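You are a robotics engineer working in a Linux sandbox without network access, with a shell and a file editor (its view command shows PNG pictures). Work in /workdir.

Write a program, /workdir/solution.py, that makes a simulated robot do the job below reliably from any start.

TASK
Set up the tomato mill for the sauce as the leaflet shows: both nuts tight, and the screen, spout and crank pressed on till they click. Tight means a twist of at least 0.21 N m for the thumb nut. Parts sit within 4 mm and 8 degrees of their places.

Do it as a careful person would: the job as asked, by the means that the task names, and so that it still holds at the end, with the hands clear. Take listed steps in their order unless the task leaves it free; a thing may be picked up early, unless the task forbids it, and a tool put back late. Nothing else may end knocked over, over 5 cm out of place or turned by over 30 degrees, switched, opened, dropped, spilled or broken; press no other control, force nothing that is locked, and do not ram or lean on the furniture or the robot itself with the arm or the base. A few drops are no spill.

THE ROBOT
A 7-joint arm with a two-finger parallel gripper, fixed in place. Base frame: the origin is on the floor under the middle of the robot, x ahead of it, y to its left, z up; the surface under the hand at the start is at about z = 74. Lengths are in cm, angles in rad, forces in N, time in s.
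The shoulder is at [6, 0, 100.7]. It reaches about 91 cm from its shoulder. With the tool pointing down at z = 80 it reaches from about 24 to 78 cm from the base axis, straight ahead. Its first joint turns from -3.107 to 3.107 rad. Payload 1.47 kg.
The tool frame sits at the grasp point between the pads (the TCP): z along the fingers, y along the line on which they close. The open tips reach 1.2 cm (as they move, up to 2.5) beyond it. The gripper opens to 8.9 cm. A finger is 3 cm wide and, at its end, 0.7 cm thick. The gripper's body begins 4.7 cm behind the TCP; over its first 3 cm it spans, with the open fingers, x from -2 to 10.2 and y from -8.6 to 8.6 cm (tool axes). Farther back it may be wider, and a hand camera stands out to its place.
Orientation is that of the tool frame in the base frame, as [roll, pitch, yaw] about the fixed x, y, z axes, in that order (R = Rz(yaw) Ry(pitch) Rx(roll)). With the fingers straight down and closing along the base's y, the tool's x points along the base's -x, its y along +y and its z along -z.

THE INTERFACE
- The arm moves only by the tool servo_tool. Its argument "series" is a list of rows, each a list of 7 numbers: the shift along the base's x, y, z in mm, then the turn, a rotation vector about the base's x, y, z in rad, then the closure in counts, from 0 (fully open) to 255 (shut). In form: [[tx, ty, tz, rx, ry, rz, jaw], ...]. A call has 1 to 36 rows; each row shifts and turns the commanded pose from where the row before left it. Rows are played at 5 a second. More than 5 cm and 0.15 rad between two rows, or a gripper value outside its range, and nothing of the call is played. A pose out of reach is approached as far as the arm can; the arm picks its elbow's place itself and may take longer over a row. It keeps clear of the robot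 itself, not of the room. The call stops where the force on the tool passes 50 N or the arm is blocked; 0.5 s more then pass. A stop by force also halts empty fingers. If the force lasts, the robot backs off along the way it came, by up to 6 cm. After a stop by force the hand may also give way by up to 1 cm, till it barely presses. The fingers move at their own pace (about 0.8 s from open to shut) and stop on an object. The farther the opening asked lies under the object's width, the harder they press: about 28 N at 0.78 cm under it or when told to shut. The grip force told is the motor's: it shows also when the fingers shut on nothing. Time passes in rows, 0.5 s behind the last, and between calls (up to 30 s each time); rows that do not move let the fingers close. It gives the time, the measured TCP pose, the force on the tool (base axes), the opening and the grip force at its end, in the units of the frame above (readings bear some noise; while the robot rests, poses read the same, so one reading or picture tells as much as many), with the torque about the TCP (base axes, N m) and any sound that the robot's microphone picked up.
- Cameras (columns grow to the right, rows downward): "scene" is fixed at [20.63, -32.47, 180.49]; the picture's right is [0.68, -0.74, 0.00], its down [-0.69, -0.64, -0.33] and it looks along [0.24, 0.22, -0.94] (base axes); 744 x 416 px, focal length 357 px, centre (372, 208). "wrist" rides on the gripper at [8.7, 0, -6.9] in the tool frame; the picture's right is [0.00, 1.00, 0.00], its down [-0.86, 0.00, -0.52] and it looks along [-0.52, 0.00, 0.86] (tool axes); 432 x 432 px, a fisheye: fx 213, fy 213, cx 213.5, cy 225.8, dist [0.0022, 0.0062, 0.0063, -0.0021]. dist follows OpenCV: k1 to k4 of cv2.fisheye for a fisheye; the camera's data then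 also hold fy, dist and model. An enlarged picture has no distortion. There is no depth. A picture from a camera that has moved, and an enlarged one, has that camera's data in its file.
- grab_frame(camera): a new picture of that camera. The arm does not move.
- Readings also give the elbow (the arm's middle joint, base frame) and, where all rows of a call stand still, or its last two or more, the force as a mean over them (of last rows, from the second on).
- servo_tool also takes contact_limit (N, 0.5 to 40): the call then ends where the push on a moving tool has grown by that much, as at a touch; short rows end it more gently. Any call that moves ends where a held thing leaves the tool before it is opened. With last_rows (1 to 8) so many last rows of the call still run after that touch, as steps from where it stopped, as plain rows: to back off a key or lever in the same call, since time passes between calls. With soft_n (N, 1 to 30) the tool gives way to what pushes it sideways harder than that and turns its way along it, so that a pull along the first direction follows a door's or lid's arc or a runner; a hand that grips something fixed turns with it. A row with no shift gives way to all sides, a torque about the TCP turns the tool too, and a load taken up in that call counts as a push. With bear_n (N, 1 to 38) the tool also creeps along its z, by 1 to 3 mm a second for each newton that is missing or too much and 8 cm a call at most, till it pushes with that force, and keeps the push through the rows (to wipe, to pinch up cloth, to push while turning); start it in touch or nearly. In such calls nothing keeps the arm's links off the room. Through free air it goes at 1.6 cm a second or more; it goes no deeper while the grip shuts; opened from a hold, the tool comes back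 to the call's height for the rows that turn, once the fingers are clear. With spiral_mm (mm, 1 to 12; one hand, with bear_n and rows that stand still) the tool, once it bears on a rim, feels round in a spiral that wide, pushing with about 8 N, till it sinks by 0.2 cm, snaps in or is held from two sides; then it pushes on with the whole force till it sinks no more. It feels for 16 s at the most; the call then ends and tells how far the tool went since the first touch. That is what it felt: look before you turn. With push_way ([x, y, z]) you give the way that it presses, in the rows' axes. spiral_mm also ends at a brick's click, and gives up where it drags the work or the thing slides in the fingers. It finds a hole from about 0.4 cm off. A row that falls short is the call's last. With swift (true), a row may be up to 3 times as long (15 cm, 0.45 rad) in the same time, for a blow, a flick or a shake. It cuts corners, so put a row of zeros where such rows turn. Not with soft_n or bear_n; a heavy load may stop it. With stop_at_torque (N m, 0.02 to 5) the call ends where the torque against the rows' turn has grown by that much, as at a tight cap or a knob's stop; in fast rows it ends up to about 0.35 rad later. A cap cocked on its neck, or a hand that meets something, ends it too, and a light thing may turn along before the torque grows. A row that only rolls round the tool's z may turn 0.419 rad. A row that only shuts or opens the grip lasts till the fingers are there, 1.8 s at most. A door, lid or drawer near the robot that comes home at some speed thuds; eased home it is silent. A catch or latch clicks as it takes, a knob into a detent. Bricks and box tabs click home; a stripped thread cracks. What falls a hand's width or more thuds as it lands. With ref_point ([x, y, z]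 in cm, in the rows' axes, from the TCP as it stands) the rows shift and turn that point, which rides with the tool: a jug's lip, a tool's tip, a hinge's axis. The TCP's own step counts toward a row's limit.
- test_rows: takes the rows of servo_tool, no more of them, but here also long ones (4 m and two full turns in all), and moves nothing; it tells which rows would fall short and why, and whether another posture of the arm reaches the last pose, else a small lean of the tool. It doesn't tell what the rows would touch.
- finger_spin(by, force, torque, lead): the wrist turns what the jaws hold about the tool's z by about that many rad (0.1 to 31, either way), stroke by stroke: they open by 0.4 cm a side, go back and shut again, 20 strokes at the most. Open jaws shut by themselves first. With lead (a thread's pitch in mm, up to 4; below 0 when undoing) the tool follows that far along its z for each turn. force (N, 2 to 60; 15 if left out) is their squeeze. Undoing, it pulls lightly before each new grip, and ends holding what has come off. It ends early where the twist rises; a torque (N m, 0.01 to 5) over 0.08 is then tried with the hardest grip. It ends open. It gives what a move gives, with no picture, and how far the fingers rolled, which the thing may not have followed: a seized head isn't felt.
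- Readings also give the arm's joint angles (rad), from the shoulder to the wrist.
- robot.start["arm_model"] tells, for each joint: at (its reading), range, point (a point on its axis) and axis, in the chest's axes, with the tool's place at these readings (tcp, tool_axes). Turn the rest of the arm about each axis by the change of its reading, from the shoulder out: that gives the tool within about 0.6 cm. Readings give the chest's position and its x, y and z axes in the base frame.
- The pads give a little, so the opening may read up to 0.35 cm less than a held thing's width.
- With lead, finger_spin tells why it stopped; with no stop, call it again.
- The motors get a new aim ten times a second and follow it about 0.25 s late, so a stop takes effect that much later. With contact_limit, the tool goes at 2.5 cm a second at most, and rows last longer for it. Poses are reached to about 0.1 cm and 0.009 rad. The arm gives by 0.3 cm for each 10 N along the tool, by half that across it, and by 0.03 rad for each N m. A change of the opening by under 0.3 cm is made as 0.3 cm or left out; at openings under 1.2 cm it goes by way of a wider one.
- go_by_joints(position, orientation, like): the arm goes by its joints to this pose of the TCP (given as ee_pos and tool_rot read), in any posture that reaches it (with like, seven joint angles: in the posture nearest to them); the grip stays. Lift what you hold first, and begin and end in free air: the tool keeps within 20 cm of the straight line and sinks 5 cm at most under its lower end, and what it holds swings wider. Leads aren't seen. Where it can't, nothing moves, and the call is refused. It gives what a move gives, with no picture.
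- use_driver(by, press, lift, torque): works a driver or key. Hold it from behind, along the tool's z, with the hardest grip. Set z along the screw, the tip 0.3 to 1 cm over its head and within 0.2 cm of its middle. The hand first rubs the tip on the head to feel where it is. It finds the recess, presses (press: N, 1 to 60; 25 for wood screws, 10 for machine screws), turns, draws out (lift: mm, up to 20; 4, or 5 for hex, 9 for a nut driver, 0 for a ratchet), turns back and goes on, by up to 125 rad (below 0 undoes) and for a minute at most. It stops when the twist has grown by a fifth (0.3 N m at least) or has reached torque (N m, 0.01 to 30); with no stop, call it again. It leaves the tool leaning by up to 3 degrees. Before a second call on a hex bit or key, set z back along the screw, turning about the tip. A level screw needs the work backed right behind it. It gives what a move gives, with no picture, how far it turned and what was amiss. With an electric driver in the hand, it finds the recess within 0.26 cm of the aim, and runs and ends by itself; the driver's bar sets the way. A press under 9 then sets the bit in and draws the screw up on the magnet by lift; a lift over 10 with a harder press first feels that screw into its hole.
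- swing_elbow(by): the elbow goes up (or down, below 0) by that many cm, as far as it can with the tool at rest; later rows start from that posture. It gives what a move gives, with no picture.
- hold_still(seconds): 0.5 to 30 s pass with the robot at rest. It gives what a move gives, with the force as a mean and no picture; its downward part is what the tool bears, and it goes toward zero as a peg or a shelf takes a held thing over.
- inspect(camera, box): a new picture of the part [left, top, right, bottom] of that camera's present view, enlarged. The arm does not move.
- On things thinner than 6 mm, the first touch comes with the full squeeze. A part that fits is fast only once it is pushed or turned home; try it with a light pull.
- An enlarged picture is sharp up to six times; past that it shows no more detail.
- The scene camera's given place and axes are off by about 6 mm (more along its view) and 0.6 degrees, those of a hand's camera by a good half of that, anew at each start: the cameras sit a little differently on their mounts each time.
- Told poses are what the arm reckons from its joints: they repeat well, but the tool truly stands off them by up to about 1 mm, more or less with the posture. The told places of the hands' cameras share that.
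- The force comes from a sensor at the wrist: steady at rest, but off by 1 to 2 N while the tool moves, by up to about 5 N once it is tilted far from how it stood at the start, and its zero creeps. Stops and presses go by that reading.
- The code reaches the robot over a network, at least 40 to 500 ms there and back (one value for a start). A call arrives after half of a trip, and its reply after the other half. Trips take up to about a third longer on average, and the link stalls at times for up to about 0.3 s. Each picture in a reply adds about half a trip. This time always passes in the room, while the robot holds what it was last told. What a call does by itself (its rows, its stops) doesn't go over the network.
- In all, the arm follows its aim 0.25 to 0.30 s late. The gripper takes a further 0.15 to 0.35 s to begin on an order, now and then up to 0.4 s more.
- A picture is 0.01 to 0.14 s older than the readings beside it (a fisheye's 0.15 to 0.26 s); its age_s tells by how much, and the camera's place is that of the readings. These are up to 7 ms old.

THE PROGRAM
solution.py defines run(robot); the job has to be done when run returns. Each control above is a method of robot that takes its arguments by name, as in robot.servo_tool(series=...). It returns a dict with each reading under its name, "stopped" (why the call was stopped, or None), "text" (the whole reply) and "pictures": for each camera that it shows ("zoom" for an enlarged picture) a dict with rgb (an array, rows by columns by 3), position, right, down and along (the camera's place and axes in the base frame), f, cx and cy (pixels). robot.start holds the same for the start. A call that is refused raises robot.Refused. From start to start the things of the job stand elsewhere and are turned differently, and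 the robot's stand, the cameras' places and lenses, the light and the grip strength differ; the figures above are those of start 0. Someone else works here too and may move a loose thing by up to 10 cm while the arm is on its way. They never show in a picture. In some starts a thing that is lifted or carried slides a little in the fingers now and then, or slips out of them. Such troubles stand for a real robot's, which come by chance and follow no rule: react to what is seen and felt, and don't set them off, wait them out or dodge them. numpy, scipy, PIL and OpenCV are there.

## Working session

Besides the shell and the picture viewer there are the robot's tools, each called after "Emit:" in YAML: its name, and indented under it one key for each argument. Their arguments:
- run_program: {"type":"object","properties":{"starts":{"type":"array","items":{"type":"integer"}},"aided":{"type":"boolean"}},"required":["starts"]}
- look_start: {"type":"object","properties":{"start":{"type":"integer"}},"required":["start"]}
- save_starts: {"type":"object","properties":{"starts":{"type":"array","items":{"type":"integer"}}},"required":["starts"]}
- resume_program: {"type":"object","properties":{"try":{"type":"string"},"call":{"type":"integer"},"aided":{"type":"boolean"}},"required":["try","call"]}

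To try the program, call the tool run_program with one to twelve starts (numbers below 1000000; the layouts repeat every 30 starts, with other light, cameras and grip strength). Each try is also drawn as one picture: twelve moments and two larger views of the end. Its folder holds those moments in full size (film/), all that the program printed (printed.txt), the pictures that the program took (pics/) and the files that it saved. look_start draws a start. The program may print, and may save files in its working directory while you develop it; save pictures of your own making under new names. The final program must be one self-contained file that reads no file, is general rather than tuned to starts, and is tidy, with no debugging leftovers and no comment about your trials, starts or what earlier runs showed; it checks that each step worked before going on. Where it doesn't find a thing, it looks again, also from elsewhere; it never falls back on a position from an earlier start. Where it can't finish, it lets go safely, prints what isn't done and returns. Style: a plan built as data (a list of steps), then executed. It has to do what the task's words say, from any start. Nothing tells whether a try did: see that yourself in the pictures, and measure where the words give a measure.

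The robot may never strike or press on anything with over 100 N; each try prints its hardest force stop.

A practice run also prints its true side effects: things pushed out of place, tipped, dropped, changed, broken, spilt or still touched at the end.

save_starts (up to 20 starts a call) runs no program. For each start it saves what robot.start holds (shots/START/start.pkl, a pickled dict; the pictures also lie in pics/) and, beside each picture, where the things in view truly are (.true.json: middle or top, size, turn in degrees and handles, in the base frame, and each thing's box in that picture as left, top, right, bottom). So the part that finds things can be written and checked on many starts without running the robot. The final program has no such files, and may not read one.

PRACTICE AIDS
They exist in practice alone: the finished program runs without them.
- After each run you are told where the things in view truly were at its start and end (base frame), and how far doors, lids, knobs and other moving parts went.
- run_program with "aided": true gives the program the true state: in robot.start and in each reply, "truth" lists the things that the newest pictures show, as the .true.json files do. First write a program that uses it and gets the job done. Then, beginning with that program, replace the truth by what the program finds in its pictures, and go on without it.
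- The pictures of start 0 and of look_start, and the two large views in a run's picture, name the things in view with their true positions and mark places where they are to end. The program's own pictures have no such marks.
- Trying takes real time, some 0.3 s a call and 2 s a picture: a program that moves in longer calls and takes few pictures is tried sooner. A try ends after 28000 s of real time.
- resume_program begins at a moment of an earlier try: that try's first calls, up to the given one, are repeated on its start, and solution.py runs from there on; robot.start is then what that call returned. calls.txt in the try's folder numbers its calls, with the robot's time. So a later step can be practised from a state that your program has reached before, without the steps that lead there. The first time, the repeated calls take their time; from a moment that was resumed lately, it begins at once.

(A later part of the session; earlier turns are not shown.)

```bash
cd /workdir/dev; cat src/8_work.py
```

```text
# ---------------------------------------------------------------- the work

STROKE, NUT_OPENING, TIGHT = 0.92, 3.55, 0.31
HARDEST_PUSH, PUSH_IN_GRIP = 42.0, 18.0


@dataclass
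class Step:
    """Puts a part at `seat` in its parent's frame, along `way`, from `run` cm off; at `sight` cm it is aimed afresh.
    `mate` does the last stretch, in which the fingers can carry it up to `short` cm from the seat."""
    part: str
    parent: str
    seat: tuple
    way: np.ndarray
    run: float
    sight: float
    mate: object
    short: float = 0.0


class Fitter:
    """Carries out one step. `drift` is how the mill is seen to stand off its place from the present stance."""

    def __init__(self, bench, step):
        self.bench, self.arm, self.camera, self.step = bench, bench.arm, bench.camera, step
        self.name, self.kind = step.part, kind_of(step.part)
        self.drift = np.eye(4)
        self.grip, self.stances, self.idle, self.clicks = None, {}, np.zeros(3), bench.arm.clicks

    @property
    def seat(self):
        return self.drift @ self.bench.poses[self.step.parent] @ frame(self.step.seat)

    @property
    def way(self):
        return self.seat[:3, :3] @ self.step.way

    @property
    def part(self):
        return self.arm.tool @ self.bench.in_hand if self.bench.held else self.drift @ self.bench.poses[self.name]

    @property
    def left(self):
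        """How far the part still is from its seat."""
        return (self.seat[:3, 3] - self.part[:3, 3]) @ self.way

    @property
    def push(self):
        return (self.idle - self.arm.force) @ self.way

    @property
    def clicked(self):
        return self.arm.clicks > self.clicks

    def placing(self, in_hand, width, cloud):
        """The best stance for seating the part as it lies in the hand."""
        step, bench = self.step, self.bench
        paths = [[shifted(seat @ inverse(in_hand), -self.way * distance) for distance in (step.run, step.sight, step.short)]
                 for seat in spins_of(self.kind, self.seat, in_hand[2, :3])]
        mark = self.seat[:3, 3] - self.way
        return best_stance(bench, paths, width + 0.8, cloud,
                           drawback=lambda path: 2.0 * (self.kind == "nut" and bench.hides(mark, path[1])))

    def seating(self, grip):
        """The best stance for seating the part in that grip, with the loose parts left aside."""
        if grip not in self.stances:
            self.stances[grip] = self.placing(inverse(grip.tool), grip.width, self.bench.cloud([self.name, *self.bench.loose]))
        return self.stances[grip]

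    def choose(self, pose, to_seat=True):
        """The grip that suits both picking the part up from that pose and seating it, and the stance for picking."""
        best, least = None, np.inf
        cloud = np.vstack([self.bench.cloud([self.name]), carry(pose, SKINS[self.kind])])
        for grip in sorted(GRIPS[self.kind], key=lambda grip: grip.cost):
            paths = [approach(spin @ grip.tool) for spin in spins_of(self.kind, pose)]
            pick = best_stance(self.bench, paths, grip.opening, cloud, least - grip.cost)
            if pick and (not to_seat or self.seating(grip)):
                cost = grip.cost + pick.cost + (self.seating(grip).cost if to_seat else 0.0)
                if cost < least:
                    best, least = (grip, pick), cost
        return best

    def blocks(self, grip, name, pose, room=1.2):
        """Whether the hand or the part, on their way to the seat, would come near that other thing in that pose."""
        points, path = self.points(kind_of(name), pose), self.seating(grip).path
        tree = cKDTree(points)
        return any(hand_room(tool, grip.opening, points) < room
                   or tree.query(self.points(self.kind, tool @ inverse(grip.tool)))[0].min() < room
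                   for tool in (*path, shifted(path[0], 4 * EZ), backed(path[-1], 4)))

    def points(self, kind, pose):
        return carry(pose, SKINS[kind][::3])

    def match(self, pose, picture, slack, pivot, reaches):
        """Fits the part. The worm may have rolled any way about its axis, which is the pivot's x."""
        rolls = np.arange(6) * np.pi / 3 if self.kind == "worm" else [0]
        return max((fit(self.bench.group(self.name), pose @ frame(axes=turn(EX * roll)), [picture], np.add(slack, (0, 0, 0, len(rolls) > 1, 0, 0)),
                        pivot, reaches, self.bench.bodies([self.name])) for roll in rolls), key=lambda match: match.share)

    def spot(self):
        """Measures the part where it lies; tells whether it is there."""
        bench, pose = self.bench, self.bench.poses[self.name]
        picture = self.camera.zoom(self.points(self.kind, pose), 1.2)
        lying = SPINS.get(self.kind) is not EZ and self.kind != "housing"
        slack = (0.5, 0.3, 0.05, 0.01, 0.01, 0.03) if lying else (0.5, 0.5, 0.01, 0, 0, 0.05)
        match = self.match(pose, picture, slack, upright(*pose[:3, 3], heading(pose)), (0.6, 0.35, 0.2, 0.1, 0.06))
        if match.share > 0.4:
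            bench.poses[self.name] = match.pose
        return match.share > 0.4

    def pick(self):
        """Takes the part in a grip for seating it. What is in the way is set aside; a part that cannot be reached
        in such a grip is first laid down where it can."""
        bench = self.bench
        for _ in range(4):
            choice = self.choose(bench.poses[self.name])
            if not choice:
                self.move(self.choose)
                continue
            blockers = [name for name in bench.loose if name != self.name and self.blocks(choice[0], name, bench.poses[name])]
            if not blockers:
                return self.take(*choice)
            Fitter(bench, STEPS[blockers[0]]).move(lambda pose: not self.blocks(choice[0], blockers[0], pose, 3.0))
        self.fail("the way for the {} cannot be cleared")

    def fail(self, words, trouble=Trouble):
        raise trouble(words.format(self.name), self.name)

    def take(self, grip, stance):
        bench, arm, self.grip = self.bench, self.arm, grip
        bench.open_up(grip.opening, stance.path[:2])
        bench.travel(stance.path[0], stance.postures[0])
        arm.rest()
        tool = stance.path[-1]
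        for stand_off in (4.5, 0.0):
            if not self.spot():
                self.fail("the {} is not where it was", Missing)
            tool = self.lined_up(tool @ inverse(grip.tool), bench.poses[self.name]) @ grip.tool
            if not stand_off:
                arm.jaws(grip.opening)
            if not arm.line(backed(tool, stand_off), 0.5, contact_limit=5) and np.linalg.norm((arm.tool - tool)[:3, 3]) > 0.3:
                self.fail("the hand met something on its way to the {}", Missing)
        arm.jaws(0)
        if abs(arm.width - grip.width) > 0.5:
            self.fail("the {} is not between the fingers", Missing)
        bench.held, bench.in_hand = self.name, inverse(arm.tool) @ bench.poses[self.name]
        bench.taken.add(self.name)
        arm.line(shifted(tool, 1.5 * unit(EZ - tool[:3, 2])), 0.5)
        arm.line(shifted(tool, 6 * unit(EZ - tool[:3, 2])), 1.5)
        self.feel()

    def move(self, suits):
        self.take(*self.choose(self.bench.poses[self.name], to_seat=False) or self.fail("no grip on the {} is in reach"))
        self.lay_down(suits)

    def lay_down(self, suits):
        """Lays the held part on a free place of the table that suits."""
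        bench, arm = self.bench, self.arm
        cloud = bench.cloud([self.name])
        tree, shoulder = cKDTree(cloud[:, :2]), arm.chain.shoulder
        places = sorted(patch(shoulder, 68, 4.0), key=lambda place: np.linalg.norm((place - self.part[:3, 3])[:2])
                        + 2 * abs(np.linalg.norm((place - shoulder)[:2]) - 48))
        yaws = [0.0] if SPINS.get(self.kind) is EZ else np.arange(12) * np.pi / 6
        for place, yaw in product(places, yaws):
            pose = upright(*place[:2], TABLE, yaw) @ LYING.get(self.kind, np.eye(4))
            outline = self.points(self.kind, pose)[::4, :2]
            if bench.ground.find_simplex(outline).min() < 0 or tree.query(outline, distance_upper_bound=4)[0].min() < 3:
                continue
            paths = [approach(spin @ inverse(bench.in_hand)) for spin in spins_of(self.kind, pose, bench.in_hand[2, :3])]
            stance = best_stance(bench, paths, arm.width + 1, cloud, 5.0)
            if stance and suits(pose):
                break
        else:
            self.fail("there is no free place for the {}")
        bench.travel(stance.path[0], stance.postures[0])
        arm.rest()
        self.feel()
        self.measure_held()
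        tool = self.lined_up(self.part, pose) @ inverse(bench.in_hand)
        arm.line(shifted(tool, 3 * EZ), 0.5, contact_limit=4) and arm.line(shifted(tool, -0.4 * EZ), 0.2, contact_limit=3)
        if self.part[2, 3] - pose[2, 3] > 0.5:
            self.fail("the {} met something over the table")
        bench.poses[self.name], bench.held = self.lined_up(self.part, pose), None
        log('PARKED', self.name, pose_str(pose))  #DBG
        arm.jaws(arm.width + 1.0)
        self.withdraw()

    def feel(self):
        if self.arm.width < 0.5 * self.grip.width:
            self.fail("the {} has slipped out of the fingers", Missing)

    def lined_up(self, pose, target):
        """The target pose, spun about the part's own axis so as to be nearest to `pose`."""
        if self.kind not in SPINS:
            return target
        have, want = pose[:3, :3] @ SPINS[self.kind], target[:3, :3] @ SPINS[self.kind]
        return frame(target[:3, 3], turn(unit(cross(have, want) + 1e-12) * np.arccos(np.clip(have @ want, -1, 1))) @ pose[:3, :3])

    def aim_at(self, distance):
        """The tool pose that holds the part that far from its seat."""
        return shifted(self.lined_up(self.part, self.seat), -distance * self.way) @ inverse(self.bench.in_hand)

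    def measure_held(self):
        bench, tool = self.bench, self.arm.tool
        small = self.kind in ("nut", "bush")
        match = fit(self.bench.group(self.name), self.part, [self.camera.zoom(self.points(self.kind, self.part))],
                    (0.2, 0.1, 0.01 if small else 0.1, 0.01, 0.01 if small else 0.05, 0.01), tool @ frame((0, 0, 1.2)),
                    (0.4, 0.25, 0.15, 0.08, 0.06), bench.bodies([self.name]))
        if match.share < 0.3:
            self.fail("the {} is not seen in the hand")
        bench.in_hand = inverse(tool) @ match.pose
        truth_log(bench, self.name, self.part)  #DBG

    def measure_mill(self):
        """Takes a picture of the seat's surroundings and finds the drift in it."""
        bench = self.bench
        names = [name for name in bench.mill if name != self.name and (name != "base" or self.step.parent == "base")]
        members = [(kind_of(name), bench.poses[name]) for name in names]
        points = np.vstack([self.points(*member) for member in members])
        picture = self.camera.zoom(points[np.linalg.norm(points - self.seat[:3, 3], axis=1) < 10])
        match = fit(members, self.drift, [picture], (0.08, 0.08, 0.05, 0.002, 0.002, 0.003), frame(self.seat[:3, 3]),
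                    (0.25, 0.15, 0.08, 0.06), [*bench.bodies([self.name, *names]), (self.kind, self.part)])
        if match.share > 0.35:
            self.drift = match.pose

    def sight(self):
        """Measures the held part and its seat from where the hand stands."""
        self.arm.rest()
        self.feel()
        self.measure_held()
        self.measure_mill()

    def bring(self):
        bench, arm, step = self.bench, self.arm, self.step
        stance = self.placing(bench.in_hand, arm.width, bench.cloud([self.name]))
        if stance is None:
            self.fail("the {} cannot be brought to its seat in this grip")
        bench.travel(stance.path[0], stance.postures[0])
        self.sight()
        if step.run > step.sight:
            arm.line(self.aim_at(step.run))
            if not arm.line(self.aim_at(step.sight), 0.5, contact_limit=6):
                self.fail("the {} met something before its seat")
            self.sight()
        arm.line(self.aim_at(step.sight))
        self.idle, self.clicks = arm.force, arm.clicks

    def slide(self, distance, force):
        """Goes on along the way till the part is that far from its seat or the force has grown so much."""
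        return self.arm.line(shifted(self.arm.aim, (self.left - distance) * self.way), 0.2, contact_limit=force)

    def enter(self, within, distance):
        """Slides the part toward that distance; where it bears on a rim short of `within`, feels round for the hole."""
        arm = self.arm
        for _ in range(3):
            self.slide(distance, 5)
            if self.left < within:
                return
            arm.play([np.zeros(6)] * 3, bear_n=8, spiral_mm=4, push_way=self.way.tolist())
            arm.aim = shifted(arm.tool, max(self.push, 0) / 20 * self.way)
            self.ease()
        self.fail("the {} does not go in")

    def press(self, force):
        """Pushes along the way, a little harder each time, till a click is heard or the force is reached."""
        arm = self.arm
        for _ in range(20):
            if self.clicked or self.push > force or self.left < -0.5 or not arm.line(shifted(arm.aim, 0.2 * self.way)):
                break
        self.ease()

    def ease(self):
        """Takes the push off."""
        arm = self.arm
        arm.line(shifted(arm.aim, min((arm.tool - arm.aim)[:3, 3] @ self.way, 0) * self.way), 0.5)

    def release(self):
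        """Books the part as lying on the mill's line, as far along as the hand has brought it."""
        pose = self.lined_up(self.part, shifted(self.seat, -max(self.left, 0) * self.way))
        self.bench.poses[self.name], self.bench.held = inverse(self.drift) @ pose, None
        self.drift = np.eye(4)

    def let_go(self):
        arm = self.arm
        self.release()
        arm.jaws(arm.width + 1.0)
        self.withdraw()

    def withdraw(self):
        arm = self.arm
        arm.line(backed(arm.aim, 4.0), 1.0)
        if arm.chain.solve(backed(arm.aim, 4.0), arm.joints) is not None:
            arm.line(backed(arm.aim, 4.0))

    def check(self):
        """Measures where the part sits on the mill."""
        bench = self.bench
        bench.open_up(self.arm.width)
        self.measure_mill()
        match = self.match(self.part, self.camera.zoom(self.points(self.kind, self.part)),
                           np.r_[0.08 + 0.2 * abs(self.step.way), 0.01, 0.01, 0.01],
                           frame(self.part[:3, 3], self.seat[:3, :3]), (0.4, 0.25, 0.15, 0.08, 0.06))
        if match.share < 0.3:
            self.fail("the {} is not seen on the mill")
        bench.poses[self.name] = inverse(self.drift) @ match.pose
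        log('CHECK', self.name, match.share, twist_of(inverse(self.seat) @ self.part)); truth_log(bench, self.name, self.part)  #DBG

    def set_down(self):
        self.enter(0.25, -0.4)
        self.let_go()

    def shove(self, force):
        """Pushes the part home by its outer end, with the side of the shut fingers."""
        bench, arm = self.bench, self.arm
        core = SKINS[self.kind][np.hypot(*SKINS[self.kind][:, 1:].T) < 1.5]
        reach = (core @ -self.step.way).max() + FINGER_BREADTH / 2
        paths = []
        for roll, back in product(LEANS, (0, np.pi)):
            axes = turn(EX * roll) @ DOWN @ turn(EZ * back)
            tool = self.seat @ frame(-(self.left + reach + 0.7) * self.step.way + (1.7 - tip_reach(0)) * axes[:, 2], axes)
            paths.append([backed(tool, 6), shifted(tool, self.left * self.way), tool])
        stance = best_stance(bench, paths, 0, bench.cloud([self.name]), drawback=lambda path: float(path[0][:3, 0] @ self.way > 0))
        if stance is None:
            self.fail("the end of the {} is out of reach")
        arm.jaws(0)
        bench.travel(stance.path[0], stance.postures[0])
        if not arm.line(stance.path[-1], 0.5, contact_limit=5):
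            self.fail("the hand met something on its way to the {}")
        self.idle = arm.force
        bench.held, bench.in_hand = self.name, inverse(shifted(stance.path[-1], 0.7 * self.way)) @ self.part
        self.slide(-1.0, 8)
        self.press(force)
        self.release()
        arm.line(shifted(arm.aim, -0.8 * self.way))
        self.withdraw()

    def push_in(self):
        """For the worm, which the fingers cannot follow into the housing."""
        self.enter(self.step.short + 0.3, self.step.short)
        self.let_go()
        self.shove(7)

    def click_on(self):
        self.enter(0.8, -0.3)
        self.press(PUSH_IN_GRIP)
        self.let_go()
        if not self.clicked:
            self.shove(HARDEST_PUSH)
        if not self.clicked:
            self.fail("the {} did not click")

    def pinch_on(self):
        """For the crank. The worm would give way to a plain push, so one fingertip bears on the bush and brakes
        the shaft, while the other closes on the hub."""
        self.enter(0.8, 0.1)
        self.let_go()
        if not self.clicked:
            self.pinch(16.0)
        if not self.clicked:
            self.fail("the {} did not click")

    def pinch(self, brake):
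        bench, arm = self.bench, self.arm
        bush = carry(inverse(self.seat) @ self.drift, bench.poses["bush"][:3, 3])
        toe, slant = np.array([bush[0] - 0.25, 0, 0]), turn(EY * -0.25)
        home = (toe[0] + 2.0) / slant[0, 0]

        def pose(width, roll, side):
            axes = turn(EX * roll) @ slant @ DOWN @ turn(EZ * side)
            return self.seat @ frame(toe + turn(EX * roll) @ (1.1 * EZ - width / 2 * slant[:, 0]) - tip_reach(width) * axes[:, 2], axes)

        widths = home + max(self.left, 0) + np.arange(0.7, -0.8, -0.32)
        options = {(roll, side): [backed(pose(widths[0], roll, side), distance) for distance in (6, 0.8)]
                   for roll, side in product(LEANS, (np.pi / 2, -np.pi / 2))}
        stance = best_stance(bench, options.values(), widths[0], bench.cloud())
        if stance is None:
            self.fail("the {} is out of reach")
        choice = next(key for key, path in options.items() if path is stance.path)
        arm.jaws(widths[0])
        bench.travel(stance.path[0], stance.postures[0])
        arm.rest()
        idle, down = arm.force, self.seat[:3, :3] @ turn(EX * choice[0]) @ -EZ
        if not arm.line(stance.path[1], 0.5, contact_limit=5):
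            self.fail("the hand met something on its way to the {}")
        arm.line(pose(widths[0], *choice), 0.3, contact_limit=5)
        for _ in range(8):
            missing = brake - (idle - arm.force) @ down
            if missing < 2:
                break
            arm.line(shifted(arm.aim, min(missing / 50, 0.3) * down))
        load = (arm.aim - pose(widths[0], *choice))[:3, 3] + 0.3 * self.way
        for width in widths[1:]:
            arm.set_jaws(width)
            arm.line(shifted(pose(width, *choice), load))
            arm.rest()
            log('x', width - home, arm.width - home, (arm.force - idle) @ self.seat[:3, :3], carry(inverse(self.seat), carry(arm.tool, [(0, s * arm.width / 2, tip_reach(arm.width)) for s in (-1, 1)])).round(2).tolist(), self.clicked)  #DBG
            if self.clicked:
                break
        arm.line(shifted(arm.aim, -0.3 * self.way))
        arm.line(shifted(pose(width, *choice), -0.3 * down - 0.3 * self.way))
        self.withdraw()
        bench.poses[self.name] = inverse(self.drift) @ self.seat

    def screw_on(self):
        self.enter(1.05, 0.2)
        self.let_go()
        self.tighten()

    def tighten(self):
        """Winds the nut down in strokes that keep clear of the housing, and draws it tight."""
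        bench, arm = self.bench, self.arm
        options = []
        for yaw in (np.pi / 2, -np.pi / 2):
            middle = self.seat @ frame((0.8 + tip_reach(2.7)) * EZ, turn(EZ * yaw) @ DOWN)
            postures = arm.chain.follow([backed(middle, 7), rolled(middle, -STROKE / 2), rolled(middle, STROKE / 2)])
            if postures:
                options.append((abs(postures[0][6]), middle, postures[0]))
        if not options:
            self.fail("the {} is out of reach")
        _, middle, posture = min(options, key=lambda option: option[0])
        bench.travel(backed(middle, 7), posture)
        arm.set_jaws(NUT_OPENING + 0.4)
        if not (arm.line(backed(middle, 3)) and arm.line(middle, 0.3, contact_limit=5)):
            self.fail("the hand met something on its way to the {}")
        arm.jaws(0)
        for _ in range(30):
            if arm.width < NUT_OPENING - 0.4:
                middle = shifted(middle, 0.6 * (arm.tool - middle)[:3, 3] @ arm.tool[:3, 1] * arm.tool[:3, 1])
            arm.jaws(NUT_OPENING)
            arm.line(rolled(middle, STROKE / 2))
            if not all(arm.strokes(4, STROKE, NUT_OPENING, 0.15) for _ in range(3)) and self.draw_tight(middle):
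                break
        else:
            self.fail("the {} does not get tight")
        arm.jaws(NUT_OPENING)
        arm.line(middle)
        bench.poses[self.name] = inverse(self.drift) @ shifted(self.seat, 0.1 * EZ)
        self.withdraw()

    def draw_tight(self, middle):
        """One slow stroke, which ends once the twist stays high; tells whether it did."""
        arm, twists = self.arm, [0.0, 0.0]
        arm.jaws(NUT_OPENING)
        arm.line(rolled(middle, -STROKE / 2))
        arm.jaws(0)
        for roll in np.linspace(-0.45, 0.5, 20) * STROKE:
            arm.line(rolled(middle, roll))
            twists.append(-arm.torque @ middle[:3, 2])
            tight = np.median(twists[-3:]) > TIGHT
            if tight or (len(twists) > 7 and max(twists) < 0.1):
                break
        log('TWIST', np.round(twists[-5:], 2), tight)  #DBG
        return tight

    def do(self):
        self.pick()
        self.bring()
        self.step.mate(self)
        self.check()
        self.bench.mill.append(self.name)


PLAN = [
    Step("bowl", "base", (8.7, 0, 1.4), -EZ, 2.5, 2.5, Fitter.set_down),
    Step("cup", "base", (18.3, 0, 1.4), -EZ, 2.5, 2.5, Fitter.set_down),
    Step("housing", "base", (0, 0, 12.5), -EZ, 4.0, 4.0, Fitter.set_down),
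    Step("far nut", "base", (0, 5.8, 9.58), -EZ, 5.0, 2.4, Fitter.screw_on),
    Step("near nut", "base", (0, -5.8, 9.58), -EZ, 5.0, 2.4, Fitter.screw_on),
    Step("worm", "housing", (-3.2, 0, 0), -EX, 15.8, 8.5, Fitter.push_in, 5.1),
    Step("screen", "housing", (2.8, 0, 0), -EX, 12.4, 2.3, Fitter.click_on),
    Step("spout", "screen", (11.2, 0, 0), -EX, 3.0, 3.0, Fitter.click_on),
    Step("bush", "housing", (-7.05, 0, 0), EX, 5.0, 5.0, Fitter.set_down),
    Step("crank", "housing", (-8.2, 0, 0), EX, 3.0, 3.0, Fitter.pinch_on),
    Step("hopper", "housing", (0, 0, 3.8), -EZ, 3.2, 3.2, Fitter.set_down),
    Step("pusher", "hopper", (0, 0, -0.6), -EZ, 9.5, 3.6, Fitter.set_down),
]
STEPS = {step.part: step for step in PLAN}
LOOSE = ["hopper", "rack", "bowl", "cup", "rest", "housing", "pusher", "far nut", "near nut"]


def take_stock(bench):
    find_base(bench)
    survey(bench, LOOSE)
    bench.ground = Delaunay(bench.cloud(["leaflet"])[::7, :2])


def carry_out(bench, step):
    for _ in range(4):
        try:
            return Fitter(bench, step).do()
        except Missing as trouble:
            print(f"{trouble.args[0]}; looking for it")
            log('TROUBLE', trouble); bench.arm.rest(); snap(bench, f'trouble{bench.arm.robot.n}'); save_state(bench, f't{bench.arm.robot.n}')  #DBG
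            if bench.held and kind_of(bench.held) not in LOOKS: raise  #DBG
            bench.held = None
            bench.arm.jaws(min(bench.arm.width + 1.5, WIDEST))
            bench.arm.line(backed(bench.arm.aim, max(0, OVER_LOOSE_THINGS + 2 - bench.arm.aim[2, 3])), 1.0)
            bench.open_up(bench.arm.width)
            look_again(bench, trouble.args[1])
    raise Trouble(f"the {step.part} could not be fitted")
```

```bash
cd /workdir/dev; cat src/3_see.py src/4_arm.py
```

```text
# ---------------------------------------------------------------- seeing

class Picture:
    """A picture with its camera's pose; `hand` is the hand's shape and pose."""

    def __init__(self, data, pose, hand):
        self.rgb = data["rgb"].astype(np.float32)
        self.pose = pose
        self.dist = data.get("dist") if data.get("model") == "fisheye" else None
        self.focus = np.array([data["f"], data.get("fy", data["f"])])
        self.centre = np.array([data["cx"], data["cy"]]) - 0.4 * (self.dist is not None)
        self.size = np.array(self.rgb.shape[1::-1])
        self.hand = hand
        self.cache = {}

    @property
    def eye(self):
        return self.pose[:3, 3]

    def project(self, points):
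        """Pixels of points in the base frame; those behind the camera land far outside."""
        local = (points - self.eye) @ self.pose[:3, :3]
        flat = local[..., :2] / np.maximum(local[..., 2:], 1e-3)
        if self.dist is not None:
            r = np.maximum(np.linalg.norm(flat, axis=-1, keepdims=True), 1e-9)
            angle = np.arctan(r)
            flat = flat / r * angle * np.polyval([*self.dist[::-1], 1], angle ** 2)
        return flat * self.focus + self.centre

    def taken_from(self, pose):
        other = copy(self)
        other.pose = pose
        return other

    def holds(self, pixels, margin=3):
        return ((pixels > margin) & (pixels < self.size - 1 - margin)).all(-1)

    def shows(self, points):
        """Whole pixels (rows, columns) of far points, and which of them are in view beside the hand."""
        if "free" not in self.cache:
            free = np.ones(self.rgb.shape[:2], np.uint8)
            shape, tool = self.hand
            for low, high in shape.blocks:
                corners = carry(tool, list(product(*np.linspace(low - 0.1, high + 0.1, 5).T)))
                corners = corners[(corners - self.eye) @ self.pose[:3, 2] > 1]
                if len(corners):
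                    cv2.fillConvexPoly(free, cv2.convexHull(self.project(corners).astype(np.int32)), 0)
            v, u = np.indices(free.shape)
            lit = self.dist is None or np.hypot(u - self.centre[0], v - self.centre[1]) < 1.1 * self.focus[0]
            self.cache["free"] = (free > 0) & lit
        pixels = self.project(points)
        inside = self.holds(pixels)
        u, v = np.moveaxis(np.round(pixels * inside[..., None]).astype(int), -1, 0)
        return v, u, inside & self.cache["free"][v, u]

    def scale(self, point):
        """Pixels to the cm near that point."""
        u, v = across(unit(point - self.eye))
        a, b = self.project(point + 0.01 * np.array([u, v])) - self.project(point)
        return 100 * np.sqrt(abs(a[0] * b[1] - a[1] * b[0]))

    def blurred(self, sigma):
        key = "blur", round(max(sigma, 0.7) * 3) / 3
        if key not in self.cache:
            self.cache[key] = cv2.GaussianBlur(self.rgb, (0, 0), key[1])
        return self.cache[key]

    def edge_map(self, sigma):
        """For eight directions, how surely an edge runs across that direction near each pixel."""
        key = "edges", round(2 * np.log2(max(sigma, 0.7))) / 2
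        if key not in self.cache:
            sigma = 2 ** key[1]
            image = self.blurred(0.6 * sigma)
            gx, gy = (cv2.Sobel(image, -1, *d, ksize=1) * max(1, 0.5 * sigma) / 2 for d in ((1, 0), (0, 1)))
            light = image.mean(2) + 25
            maps = np.array([contrast(gx * np.cos(a) + gy * np.sin(a)) / light for a in np.arange(8) * np.pi / 8])
            maps = sureness(np.maximum(maps - 1.5 * np.roll(maps, 4, 0), 0)).astype(np.float32)
            self.cache[key] = np.array([cv2.GaussianBlur(m, (0, 0), 0.5 * sigma) - 0.6 * cv2.GaussianBlur(m, (0, 0), 4 * sigma)
                                        for m in maps])
        return self.cache[key]

    def outline(self, bodies, gap, screens=(), hand=True):
        """The edge points of (kind, pose) bodies that nothing hides, and their normals in the picture."""
        points, tangents = [], []
        for body in bodies:
            kind, pose = body
            p, t = SHAPES[kind].edges(carry(inverse(pose), self.eye), gap)
            p, t = carry(pose, p), t @ pose[:3, :3].T
            covers = [(SHAPES[other[0]], other[1], 0.0) for other in (*bodies, *screens) if other is not body]
            seen = np.ones(len(p), bool)
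            for shape, place, margin in covers + [(*self.hand, 0.1)] * hand:
                back = inverse(place)
                seen[seen] = ~shape.hides(carry(back, p[seen]), carry(back, self.eye), margin)
            points.append(p[seen])
            tangents.append(t[seen])
        points, tangents = np.vstack(points), np.vstack(tangents)
        along = unit(self.project(points + 0.01 * tangents) - self.project(points) + 1e-9)
        return points, along[:, ::-1] * (-1, 1)

    def edge_offsets(self, pixels, normals, reach):
        """The four strongest edges along each normal: how far off they lie and how sure they are."""
        image = self.blurred(reach / 12)
        steps = np.arange(-np.ceil(reach) - 1, np.ceil(reach) + 1.1, 0.5)
        strip = 0
        for side in (-2, 0, 2):
            at = ((pixels + side * normals[:, ::-1] * (1, -1))[:, None] + steps[:, None] * normals[:, None]).astype(np.float32)
            strip = strip + cv2.remap(image, at, None, cv2.INTER_LINEAR, borderMode=cv2.BORDER_REPLICATE) / 3
        slope = contrast(strip[:, 2:] - strip[:, :-2])
        before, here, after = slope[:, :-2], slope[:, 1:-1], slope[:, 2:]
        peak = (here > before) & (here >= after)
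        offsets = steps[2:-2] + peak * 0.25 * (after - before) / np.maximum(2 * here - before - after, 1e-6)
        strength = peak * here / (strip[:, 2:-2].mean(2) + 25)
        best = np.argsort(-strength, 1)[:, :4]
        return np.take_along_axis(offsets, best, 1), sureness(np.take_along_axis(strength, best, 1))


def contrast(change):
    """The size of a change of colour, with hue counting more than brightness."""
    grey = change.mean(-1)
    return np.sqrt(grey ** 2 + 6 * ((change - grey[..., None]) ** 2).mean(-1))


def sureness(strength):
    return strength ** 2 / (strength ** 2 + 0.04 ** 2)


@dataclass
class Match:
    """A fitted pose, the share of its edges that were met, and the camera's correction."""
    pose: np.ndarray
    share: float
    fix: np.ndarray


def fit(members, pose, pictures, slack, pivot=None, reaches=(0.3, 0.15, 0.08), screens=(), camera_slack=(0,) * 6):
    """Moves a rigid group of (kind, pose in the group) until its edges lie on those of the pictures.

    `slack` tells how far it may shift along and turn about the axes of `pivot`; with `camera_slack`
    the camera's mounting is fitted too.
    """
    pivot = frame(pose[:3, 3]) if pivot is None else pivot
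    slack = np.r_[slack, camera_slack]
    free = np.flatnonzero(slack)
    x, share = np.zeros(12), 0.0

    def motion(values):
        return pivot @ twist(values[:6]) @ inverse(pivot)

    for reach in reaches:
        rows, offsets, weights, widths, trust = [], [], [], [], []
        bodies = [(kind, motion(x) @ pose @ place) for kind, place in members]
        for picture in pictures:
            view = picture.taken_from(picture.pose @ twist(x[6:]))
            scale = view.scale(pivot[:3, 3])
            points, normals = view.outline(bodies, max(5 / scale, 0.1), screens)
            pixels = view.project(points)
            inside = view.holds(pixels)
            if inside.sum() < 8:
                continue
            points, normals, pixels = carry(inverse(motion(x)), points[inside]), normals[inside], pixels[inside]
            nudged = [picture.taken_from(picture.pose @ twist(near[6:])).project(carry(motion(near), points))
                      for near in x + 1e-3 * np.eye(12)[free]]
            rows.append(((nudged - pixels) * normals).sum(2).T / 1e-3)
            width = np.clip(reach * scale, 2.5, 30)
            o, w = view.edge_offsets(pixels, normals, width)
            offsets.append(o)
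            weights.append(w)
            widths.append(np.full((len(o), 1), width))
            trust.append(np.full((len(o), 1), min(1.0, 16 / len(o)) / max(0.5, 0.02 * scale) ** 2))
        if not rows:
            return Match(pose, 0.0, np.eye(4))
        rows, offsets, weights, widths, trust = map(np.vstack, (rows, offsets, weights, widths, trust))
        step, prior = np.zeros(len(free)), 1 / slack[free] ** 2
        for narrow in (0.6, 0.5, 0.4, 0.3, 0.3, 0.25):
            sigma = np.maximum(widths * narrow, 0.9)
            belief = weights * np.exp(-0.5 * ((offsets - (rows @ step)[:, None]) / sigma) ** 2)
            share = belief.max(1).mean()
            belief *= trust / (belief.sum(1, keepdims=True) + 0.15)
            step = np.linalg.solve(rows.T @ (rows * belief.sum(1, keepdims=True)) + np.diag(prior),
                                   rows.T @ (belief * offsets).sum(1) - prior * x[free])
        x[free] += step
    return Match(motion(x) @ pose, share, twist(x[6:]))


def scan(members, poses, shifts, pictures, grain, screens=(), count=90):
    """Edge scores, rows for the poses of a group and columns for shifts of them."""
    scores = np.zeros((len(poses), len(shifts)))
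    middle = shifts.mean(0)
    length = sum(SHAPES[kind].length for kind, _ in members)
    for i, pose in enumerate(poses):
        total, seen = 0.0, 0.0
        bodies = [(kind, shifted(pose, middle) @ place) for kind, place in members]
        for picture in pictures:
            points, normals = picture.outline(bodies, length / count / 1.6, screens, hand=False)
            bins = np.round(np.arctan2(normals[:, 1], normals[:, 0]) * 8 / np.pi).astype(int) % 8
            v, u, inside = picture.shows(points + (shifts - middle)[:, None])
            total = total + (picture.edge_map(grain * picture.scale(bodies[0][1][:3, 3]))[bins, v, u] * inside).sum(1)
            seen = seen + inside.sum(1)
        scores[i] = total / np.maximum(seen, 0.5 * count)
    return scores


def patch(centre, radius, step):
    """Level shifts on a grid that fill a disc."""
    line = np.arange(-(radius // step), radius // step + 1) * step
    grid = np.stack(np.meshgrid(line, line, [0.0]), -1).reshape(-1, 3)
    return grid[np.linalg.norm(grid, axis=1) <= radius + 1e-6] + (centre[0], centre[1], 0)


def spun(pose, angle, about=None):
    """The pose turned round the vertical through its origin or through that point."""
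    pivot = frame(pose[:3, 3] if about is None else about)
    return pivot @ upright(0, 0, 0, angle) @ inverse(pivot) @ pose


def tints(picture):
    """Log brightness, red over green and green over blue, all measured against the table top."""
    if "tints" not in picture.cache:
        log = np.log(picture.blurred(1.0) + 6)
        values = np.dstack([log.mean(2), log[..., 0] - log[..., 1], log[..., 1] - log[..., 2]])
        top = patch(picture.eye, 45, 1.5) + TABLE * EZ
        v, u, inside = picture.shows(top[np.hypot(top[:, 0], top[:, 1]) > 42])
        sample = values[v[inside], u[inside]] if inside.sum() > 30 else values.reshape(-1, 3)
        warm = sample[:, 1] + sample[:, 2]
        picture.cache["tints"] = values - np.median(sample[(warm >= np.percentile(warm, 40)) & (warm <= np.percentile(warm, 85))], 0)
    return picture.cache["tints"]


TINTS = {
    "white": lambda light, red, yellow: (light > 0.0) & (red + yellow < -0.25),
    "grey": lambda light, red, yellow: (light > -0.7) & (red + yellow < -0.2),
    "black": lambda light, red, yellow: (light < -0.15) & (red + yellow < -0.2),
    "beech": lambda light, red, yellow: (light > -0.1) & (red < -0.02) & (yellow > -0.2),
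    "red": lambda light, red, yellow: red > 0.3,
}


def tinted(pictures, points, tint):
    """For each point, the share of its views that show the tint."""
    hits, views = 0.0, 0.0
    for picture in pictures:
        v, u, inside = picture.shows(points)
        hits = hits + (TINTS[tint](*np.moveaxis(tints(picture)[v, u], -1, 0)) & inside)
        views = views + inside
    return hits / np.maximum(views, 1)


def ring(r, z, count=6):
    a = np.arange(count) * 2 * np.pi / count
    return np.column_stack([r * np.cos(a), r * np.sin(a), np.full(count, z)])


@dataclass
class Look:
    """How to search for a thing on the table: its tint at some of its points, and the search's grain."""
    tint: str
    spots: np.ndarray
    grain: float
    yaws: int = 1
    middle: tuple = ORIGIN
    height: float = 0.0
    share: float = 0.45


LOOKS = {
    "base": Look("white", np.array([(x, y, 1.2) for x in (8, 13, 19) for y in (-4, 0, 4)]), 0.7, 90, (9, 0, 0)),
    "housing": Look("grey", np.array([(x, y, -2.9) for x in (-1.5, 1.5) for y in (-6.6, -5, 5, 6.6)]), 0.4, 60, height=3.5),
    "rack": Look("red", np.array([(x, 4.55, 5.5) for x in (-4, -2, 0, 2, 4, 6)]), 0.6, 90),
    "rest": Look("beech", np.array([(x, y, 0.65) for x, y in ((-7, 3), (-4, 3), (-4, 0.5), (4, 3), (4, -3), (7, -3), (7, 3))]), 0.5, 72),
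    "bowl": Look("grey", ring(2.0, 4.9), 0.3),
    "cup": Look("grey", ring(1.2, 4.9), 0.25),
    "hopper": Look("white", ring(4.0, 7.0), 0.3),
    "pusher": Look("beech", np.vstack([ring(1.6, 3.0), ring(0.4, 10.8, 3)]), 0.25),
    "nut": Look("black", ring(0.8, 2.0), 0.2),
}


def seek(kind, members, centre, radius, allowed, pictures, most=4):
    """The best distinct poses, with their scores, for a thing that stands at an allowed place round the centre."""
    look = LOOKS[kind]
    step, middle = 1.1 * look.grain, np.array(look.middle, float)
    line = np.arange(-(radius // step), radius // step + 1) * step
    grid = np.stack(np.meshgrid(line + centre[0], line + centre[1], [0.0], indexing="ij"), -1)[:, :, 0]
    open_ground = allowed(grid)
    layers = {z: tinted(pictures, grid + (TABLE + look.height + z) * EZ, look.tint) for z in set(look.spots[:, 2])}
    tiles = np.add.outer(1000 * (np.arange(len(line)) // 22), np.arange(len(line)) // 22)
    leads = []
    for yaw in np.arange(look.yaws) * 2 * np.pi / look.yaws:
        stand = upright(0, 0, TABLE + look.height, yaw) @ frame(-middle)
        offsets = np.round(carry(stand, look.spots)[:, :2] / step).astype(int)
        colour = open_ground * np.mean([np.roll(layers[z], -offset, (0, 1)) for z, offset in zip(look.spots[:, 2], offsets)], 0)
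        good = colour > 0.4
        leads += [(colour[chosen], stand, grid[chosen]) for chosen in (good & (tiles == tile) for tile in np.unique(tiles[good]))]
    found = []
    for colour, stand, places in leads:
        scores = scan(members, [stand], places, pictures, look.grain)[0] * (0.5 + 0.5 * colour)
        found.append((scores.max(), shifted(stand, places[scores.argmax()])))
    best = []
    for score, pose in sorted(found, key=lambda item: -item[0]):
        if len(best) < most and all(np.linalg.norm(carry(pose, middle) - carry(other, middle)) > 2
                                    or abs(wrap(heading(pose) - heading(other))) > 0.5 for _, other in best):
            best.append((score, pose))
    return best
# ---------------------------------------------------------------- the arm

class Trouble(Exception):
    """Something did not go as planned."""


class Missing(Trouble):
    """A thing is not where it was thought to be."""


class Chain:
    """The arm's kinematics, for choosing postures and for seeing ahead where the tool will pass."""

    def __init__(self, start):
        model = start["arm_model"]
        chest = frame(start["chest position"], squared(start["chest axes"]))
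        self.zero = np.array(model["at"])
        self.low, self.high = np.transpose(model["range"])
        self.points = carry(chest, model["point"])
        self.axes = unit(model["axis"]) @ chest[:3, :3].T
        self.tool = chest @ frame(model["tcp"], squared(model["tool_axes"]))
        self.shoulder, elbow, wrist, flange = self.points[[1, 3, 5, 6]]
        self.hand = (self.tool[:3, 3] - wrist) @ self.axes[6]
        self.reach = np.linalg.norm([elbow - self.shoulder, wrist - elbow, cross(flange - wrist, self.axes[6])], axis=1).sum()

    def forward(self, joints):
        """The tool's pose, and a point and the direction of each joint's axis."""
        axes, place, lines = np.eye(3), np.zeros(3), []
        for point, axis, angle in zip(self.points, self.axes, joints - self.zero):
            lines.append((axes @ point + place, axes @ axis))
            axes = axes @ turn(axis * angle)
            place = lines[-1][0] - axes @ point
        return (frame(place, axes) @ self.tool, *np.swapaxes(lines, 0, 1))

    def solve(self, goal, seed=None, swing=0.0):
        """A posture that reaches the goal with room to spare, or None. `swing` sets the elbow aside."""
        out = goal[:3, 3] - self.hand * goal[:3, 2] - self.shoulder
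        if np.linalg.norm(out) > self.reach:
            return None
        joints = np.array([np.arctan2(out[1], out[0]), 0, swing, 1.7, 0, 1.3, 0] if seed is None else seed, float)
        rest = swing if seed is None else seed[2]
        for i in range(40):
            pose, points, axes = self.forward(joints)
            error = np.r_[(goal[:3, 3] - pose[:3, 3]) / 30, cv2.Rodrigues(goal[:3, :3] @ pose[:3, :3].T)[0].ravel()]
            if i > 5 and np.linalg.norm(error) < 1e-3:
                joints[6] = wrap(joints[6])
                inside = ((joints > self.low + 0.15) & (joints < self.high - 0.15)).all()
                return joints if inside and joints[3] > 0.6 else None
            slopes = np.vstack([np.cross(axes, pose[:3, 3] - points).T / 30, axes.T])
            back = slopes.T @ np.linalg.inv(slopes @ slopes.T + 1e-3 * np.eye(6))
            wish = np.array([0, 0, rest - joints[2], 0, -0.2 * joints[4], 0, 0]) * (i < 8)
            step = back @ (error - slopes @ wish) + wish
            joints += step / max(1, abs(step[:6]).max() / 0.5)
            joints[:6] = np.clip(joints[:6], self.low[:6], self.high[:6])
        return None

    def follow(self, goals):
        """Postures for poses that the tool is to pass on short straight ways, or None."""
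        for swing in (0.0, 0.6, -0.6):
            postures = [self.solve(goals[0], swing=swing)]
            for goal in goals[1:]:
                if postures[-1] is not None:
                    postures.append(self.solve(goal, postures[-1]))
            if postures[-1] is not None and np.ptp(postures, axis=0).max() < 1.5:
                return postures
        return None


class Arm:
    """The robot's controls in terms of poses. `aim` is the commanded pose, `tool` the measured one."""

    def __init__(self, robot):
        self.robot, self.chain = robot, Chain(robot.start)
        self.counts, self.clicks = 0, 0
        self.aim = self.note(robot.start).copy()

    def note(self, reply):
        self.reply = reply
        self.tool = frame(reply["ee_pos"], Rotation.from_euler("xyz", reply["tool_rot"]).as_matrix())
        self.joints, self.width = np.array(reply["joint angles"]), reply["gripper_width"]
        self.force, self.torque = np.array(reply["force"]), np.array(reply["torque"])
        self.clicks += any(sound in reply["text"] for sound in ("click", "snap"))
        return self.tool

    def play(self, rows, **limits):
        """Plays rows of (shift, turn) that all go one way; tells whether they ran to their end."""
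        series = [[*map(float, 10 * row[:3]), *map(float, row[3:]), self.counts] for row in rows]
        self.note(self.robot.servo_tool(series=series, **limits))
        way = np.sum(rows, 0)
        if self.reply["stopped"] and "contact_limit" in limits:
            way = way * ((self.tool - self.aim)[:3, 3] @ way[:3]) / (way[:3] @ way[:3])
        self.aim = frame(self.aim[:3, 3] + way[:3], turn(way[3:]) @ self.aim[:3, :3])
        if set(limits) - {"contact_limit"} or (self.reply["stopped"] and not limits):
            self.aim = self.tool
        return not self.reply["stopped"]

    def line(self, goal, pace=2.0, **limits):
        """Goes straight to the goal, `pace` cm a row; tells whether it got there."""
        way = np.r_[goal[:3, 3] - self.aim[:3, 3], turn_of(goal[:3, :3] @ self.aim[:3, :3].T)]
        count = int(max(np.linalg.norm(way[:3]) / pace, np.linalg.norm(way[3:]) / 0.1)) + 1
        return all(self.play([way / count] * min(36, count - done), **limits) for done in range(0, count, 36))

    def set_jaws(self, width):
        """The opening for the next rows."""
        self.counts = int(np.clip(round((WIDEST - width) / 0.035), 0, 255))

    def jaws(self, width):
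        self.set_jaws(width)
        self.play([np.zeros(6)])

    def strokes(self, count, angle, opening, torque):
        """Opens, rolls back, shuts and rolls on, `count` times; tells whether the twist stayed under the limit."""
        series = []
        for width, rows, roll in ((opening, 3, -angle), (0, 4, angle)) * count:
            self.set_jaws(width)
            series += [[0.0] * 6 + [self.counts]] + [[0, 0, 0, *map(float, self.aim[:3, 2] * roll / rows), self.counts]] * rows
        self.note(self.robot.servo_tool(series=series, stop_at_torque=torque))
        if self.reply["stopped"]:
            self.aim = self.tool
        return not self.reply["stopped"]

    def swing(self, goal, posture):
        """Goes by the joints, in shorter legs where that is refused; tells whether it got there."""
        axes = goal[:3, :3]
        angles = np.arctan2(axes[2, 1], axes[2, 2]), -np.arcsin(np.clip(axes[2, 0], -1, 1)), heading(goal)
        try:
            self.note(self.robot.go_by_joints(position=goal[:3, 3].tolist(), orientation=list(map(float, angles)),
                                              like=posture.tolist()))
        except self.robot.Refused:
            if abs(posture - self.joints).max() < 0.3:
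                return self.line(goal)
            halfway = (self.joints + posture) / 2
            return self.swing(self.chain.forward(halfway)[0], halfway) and self.swing(goal, posture)
        self.aim = self.tool if self.reply["stopped"] else goal
        return not self.reply["stopped"]

    def rest(self):
        self.note(self.robot.hold_still(seconds=0.5))


class Camera:
    """The camera on the hand. Its place is reckoned from the tool's, so that eye and hand share their errors."""

    def __init__(self, arm):
        self.arm, first = arm, arm.robot.start["pictures"]["wrist"]
        self.mount = inverse(arm.tool) @ frame(first["position"], squared([first["right"], first["down"], first["along"]]))
        self.lens = self.developed(first)

    def developed(self, data):
        return Picture(data, self.arm.tool @ self.mount, (hand_shape(self.arm.width), self.arm.tool))

    def wide(self):
        return self.developed(self.arm.robot.grab_frame(camera="wrist")["pictures"]["wrist"])

    def zoom(self, points, margin=0.6):
        """A picture of the points and of `margin` cm round them, enlarged where that shows more."""
        view = self.lens.taken_from(self.arm.tool @ self.mount)
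        pixels = np.clip(view.project(points), 0, view.size)
        low, high = pixels.min(0), pixels.max(0)
        half = max((high - low).max() / 2 + margin * view.scale(points.mean(0)), view.size[0] / 12)
        if half > 0.33 * view.size[0]:
            return self.wide()
        middle = np.clip((low + high) / 2, half, view.size - half)
        box = [int(v) for v in (*(middle - half), *(middle + half))]
        return self.developed(self.arm.robot.inspect(camera="wrist", box=box)["pictures"]["zoom"])
```

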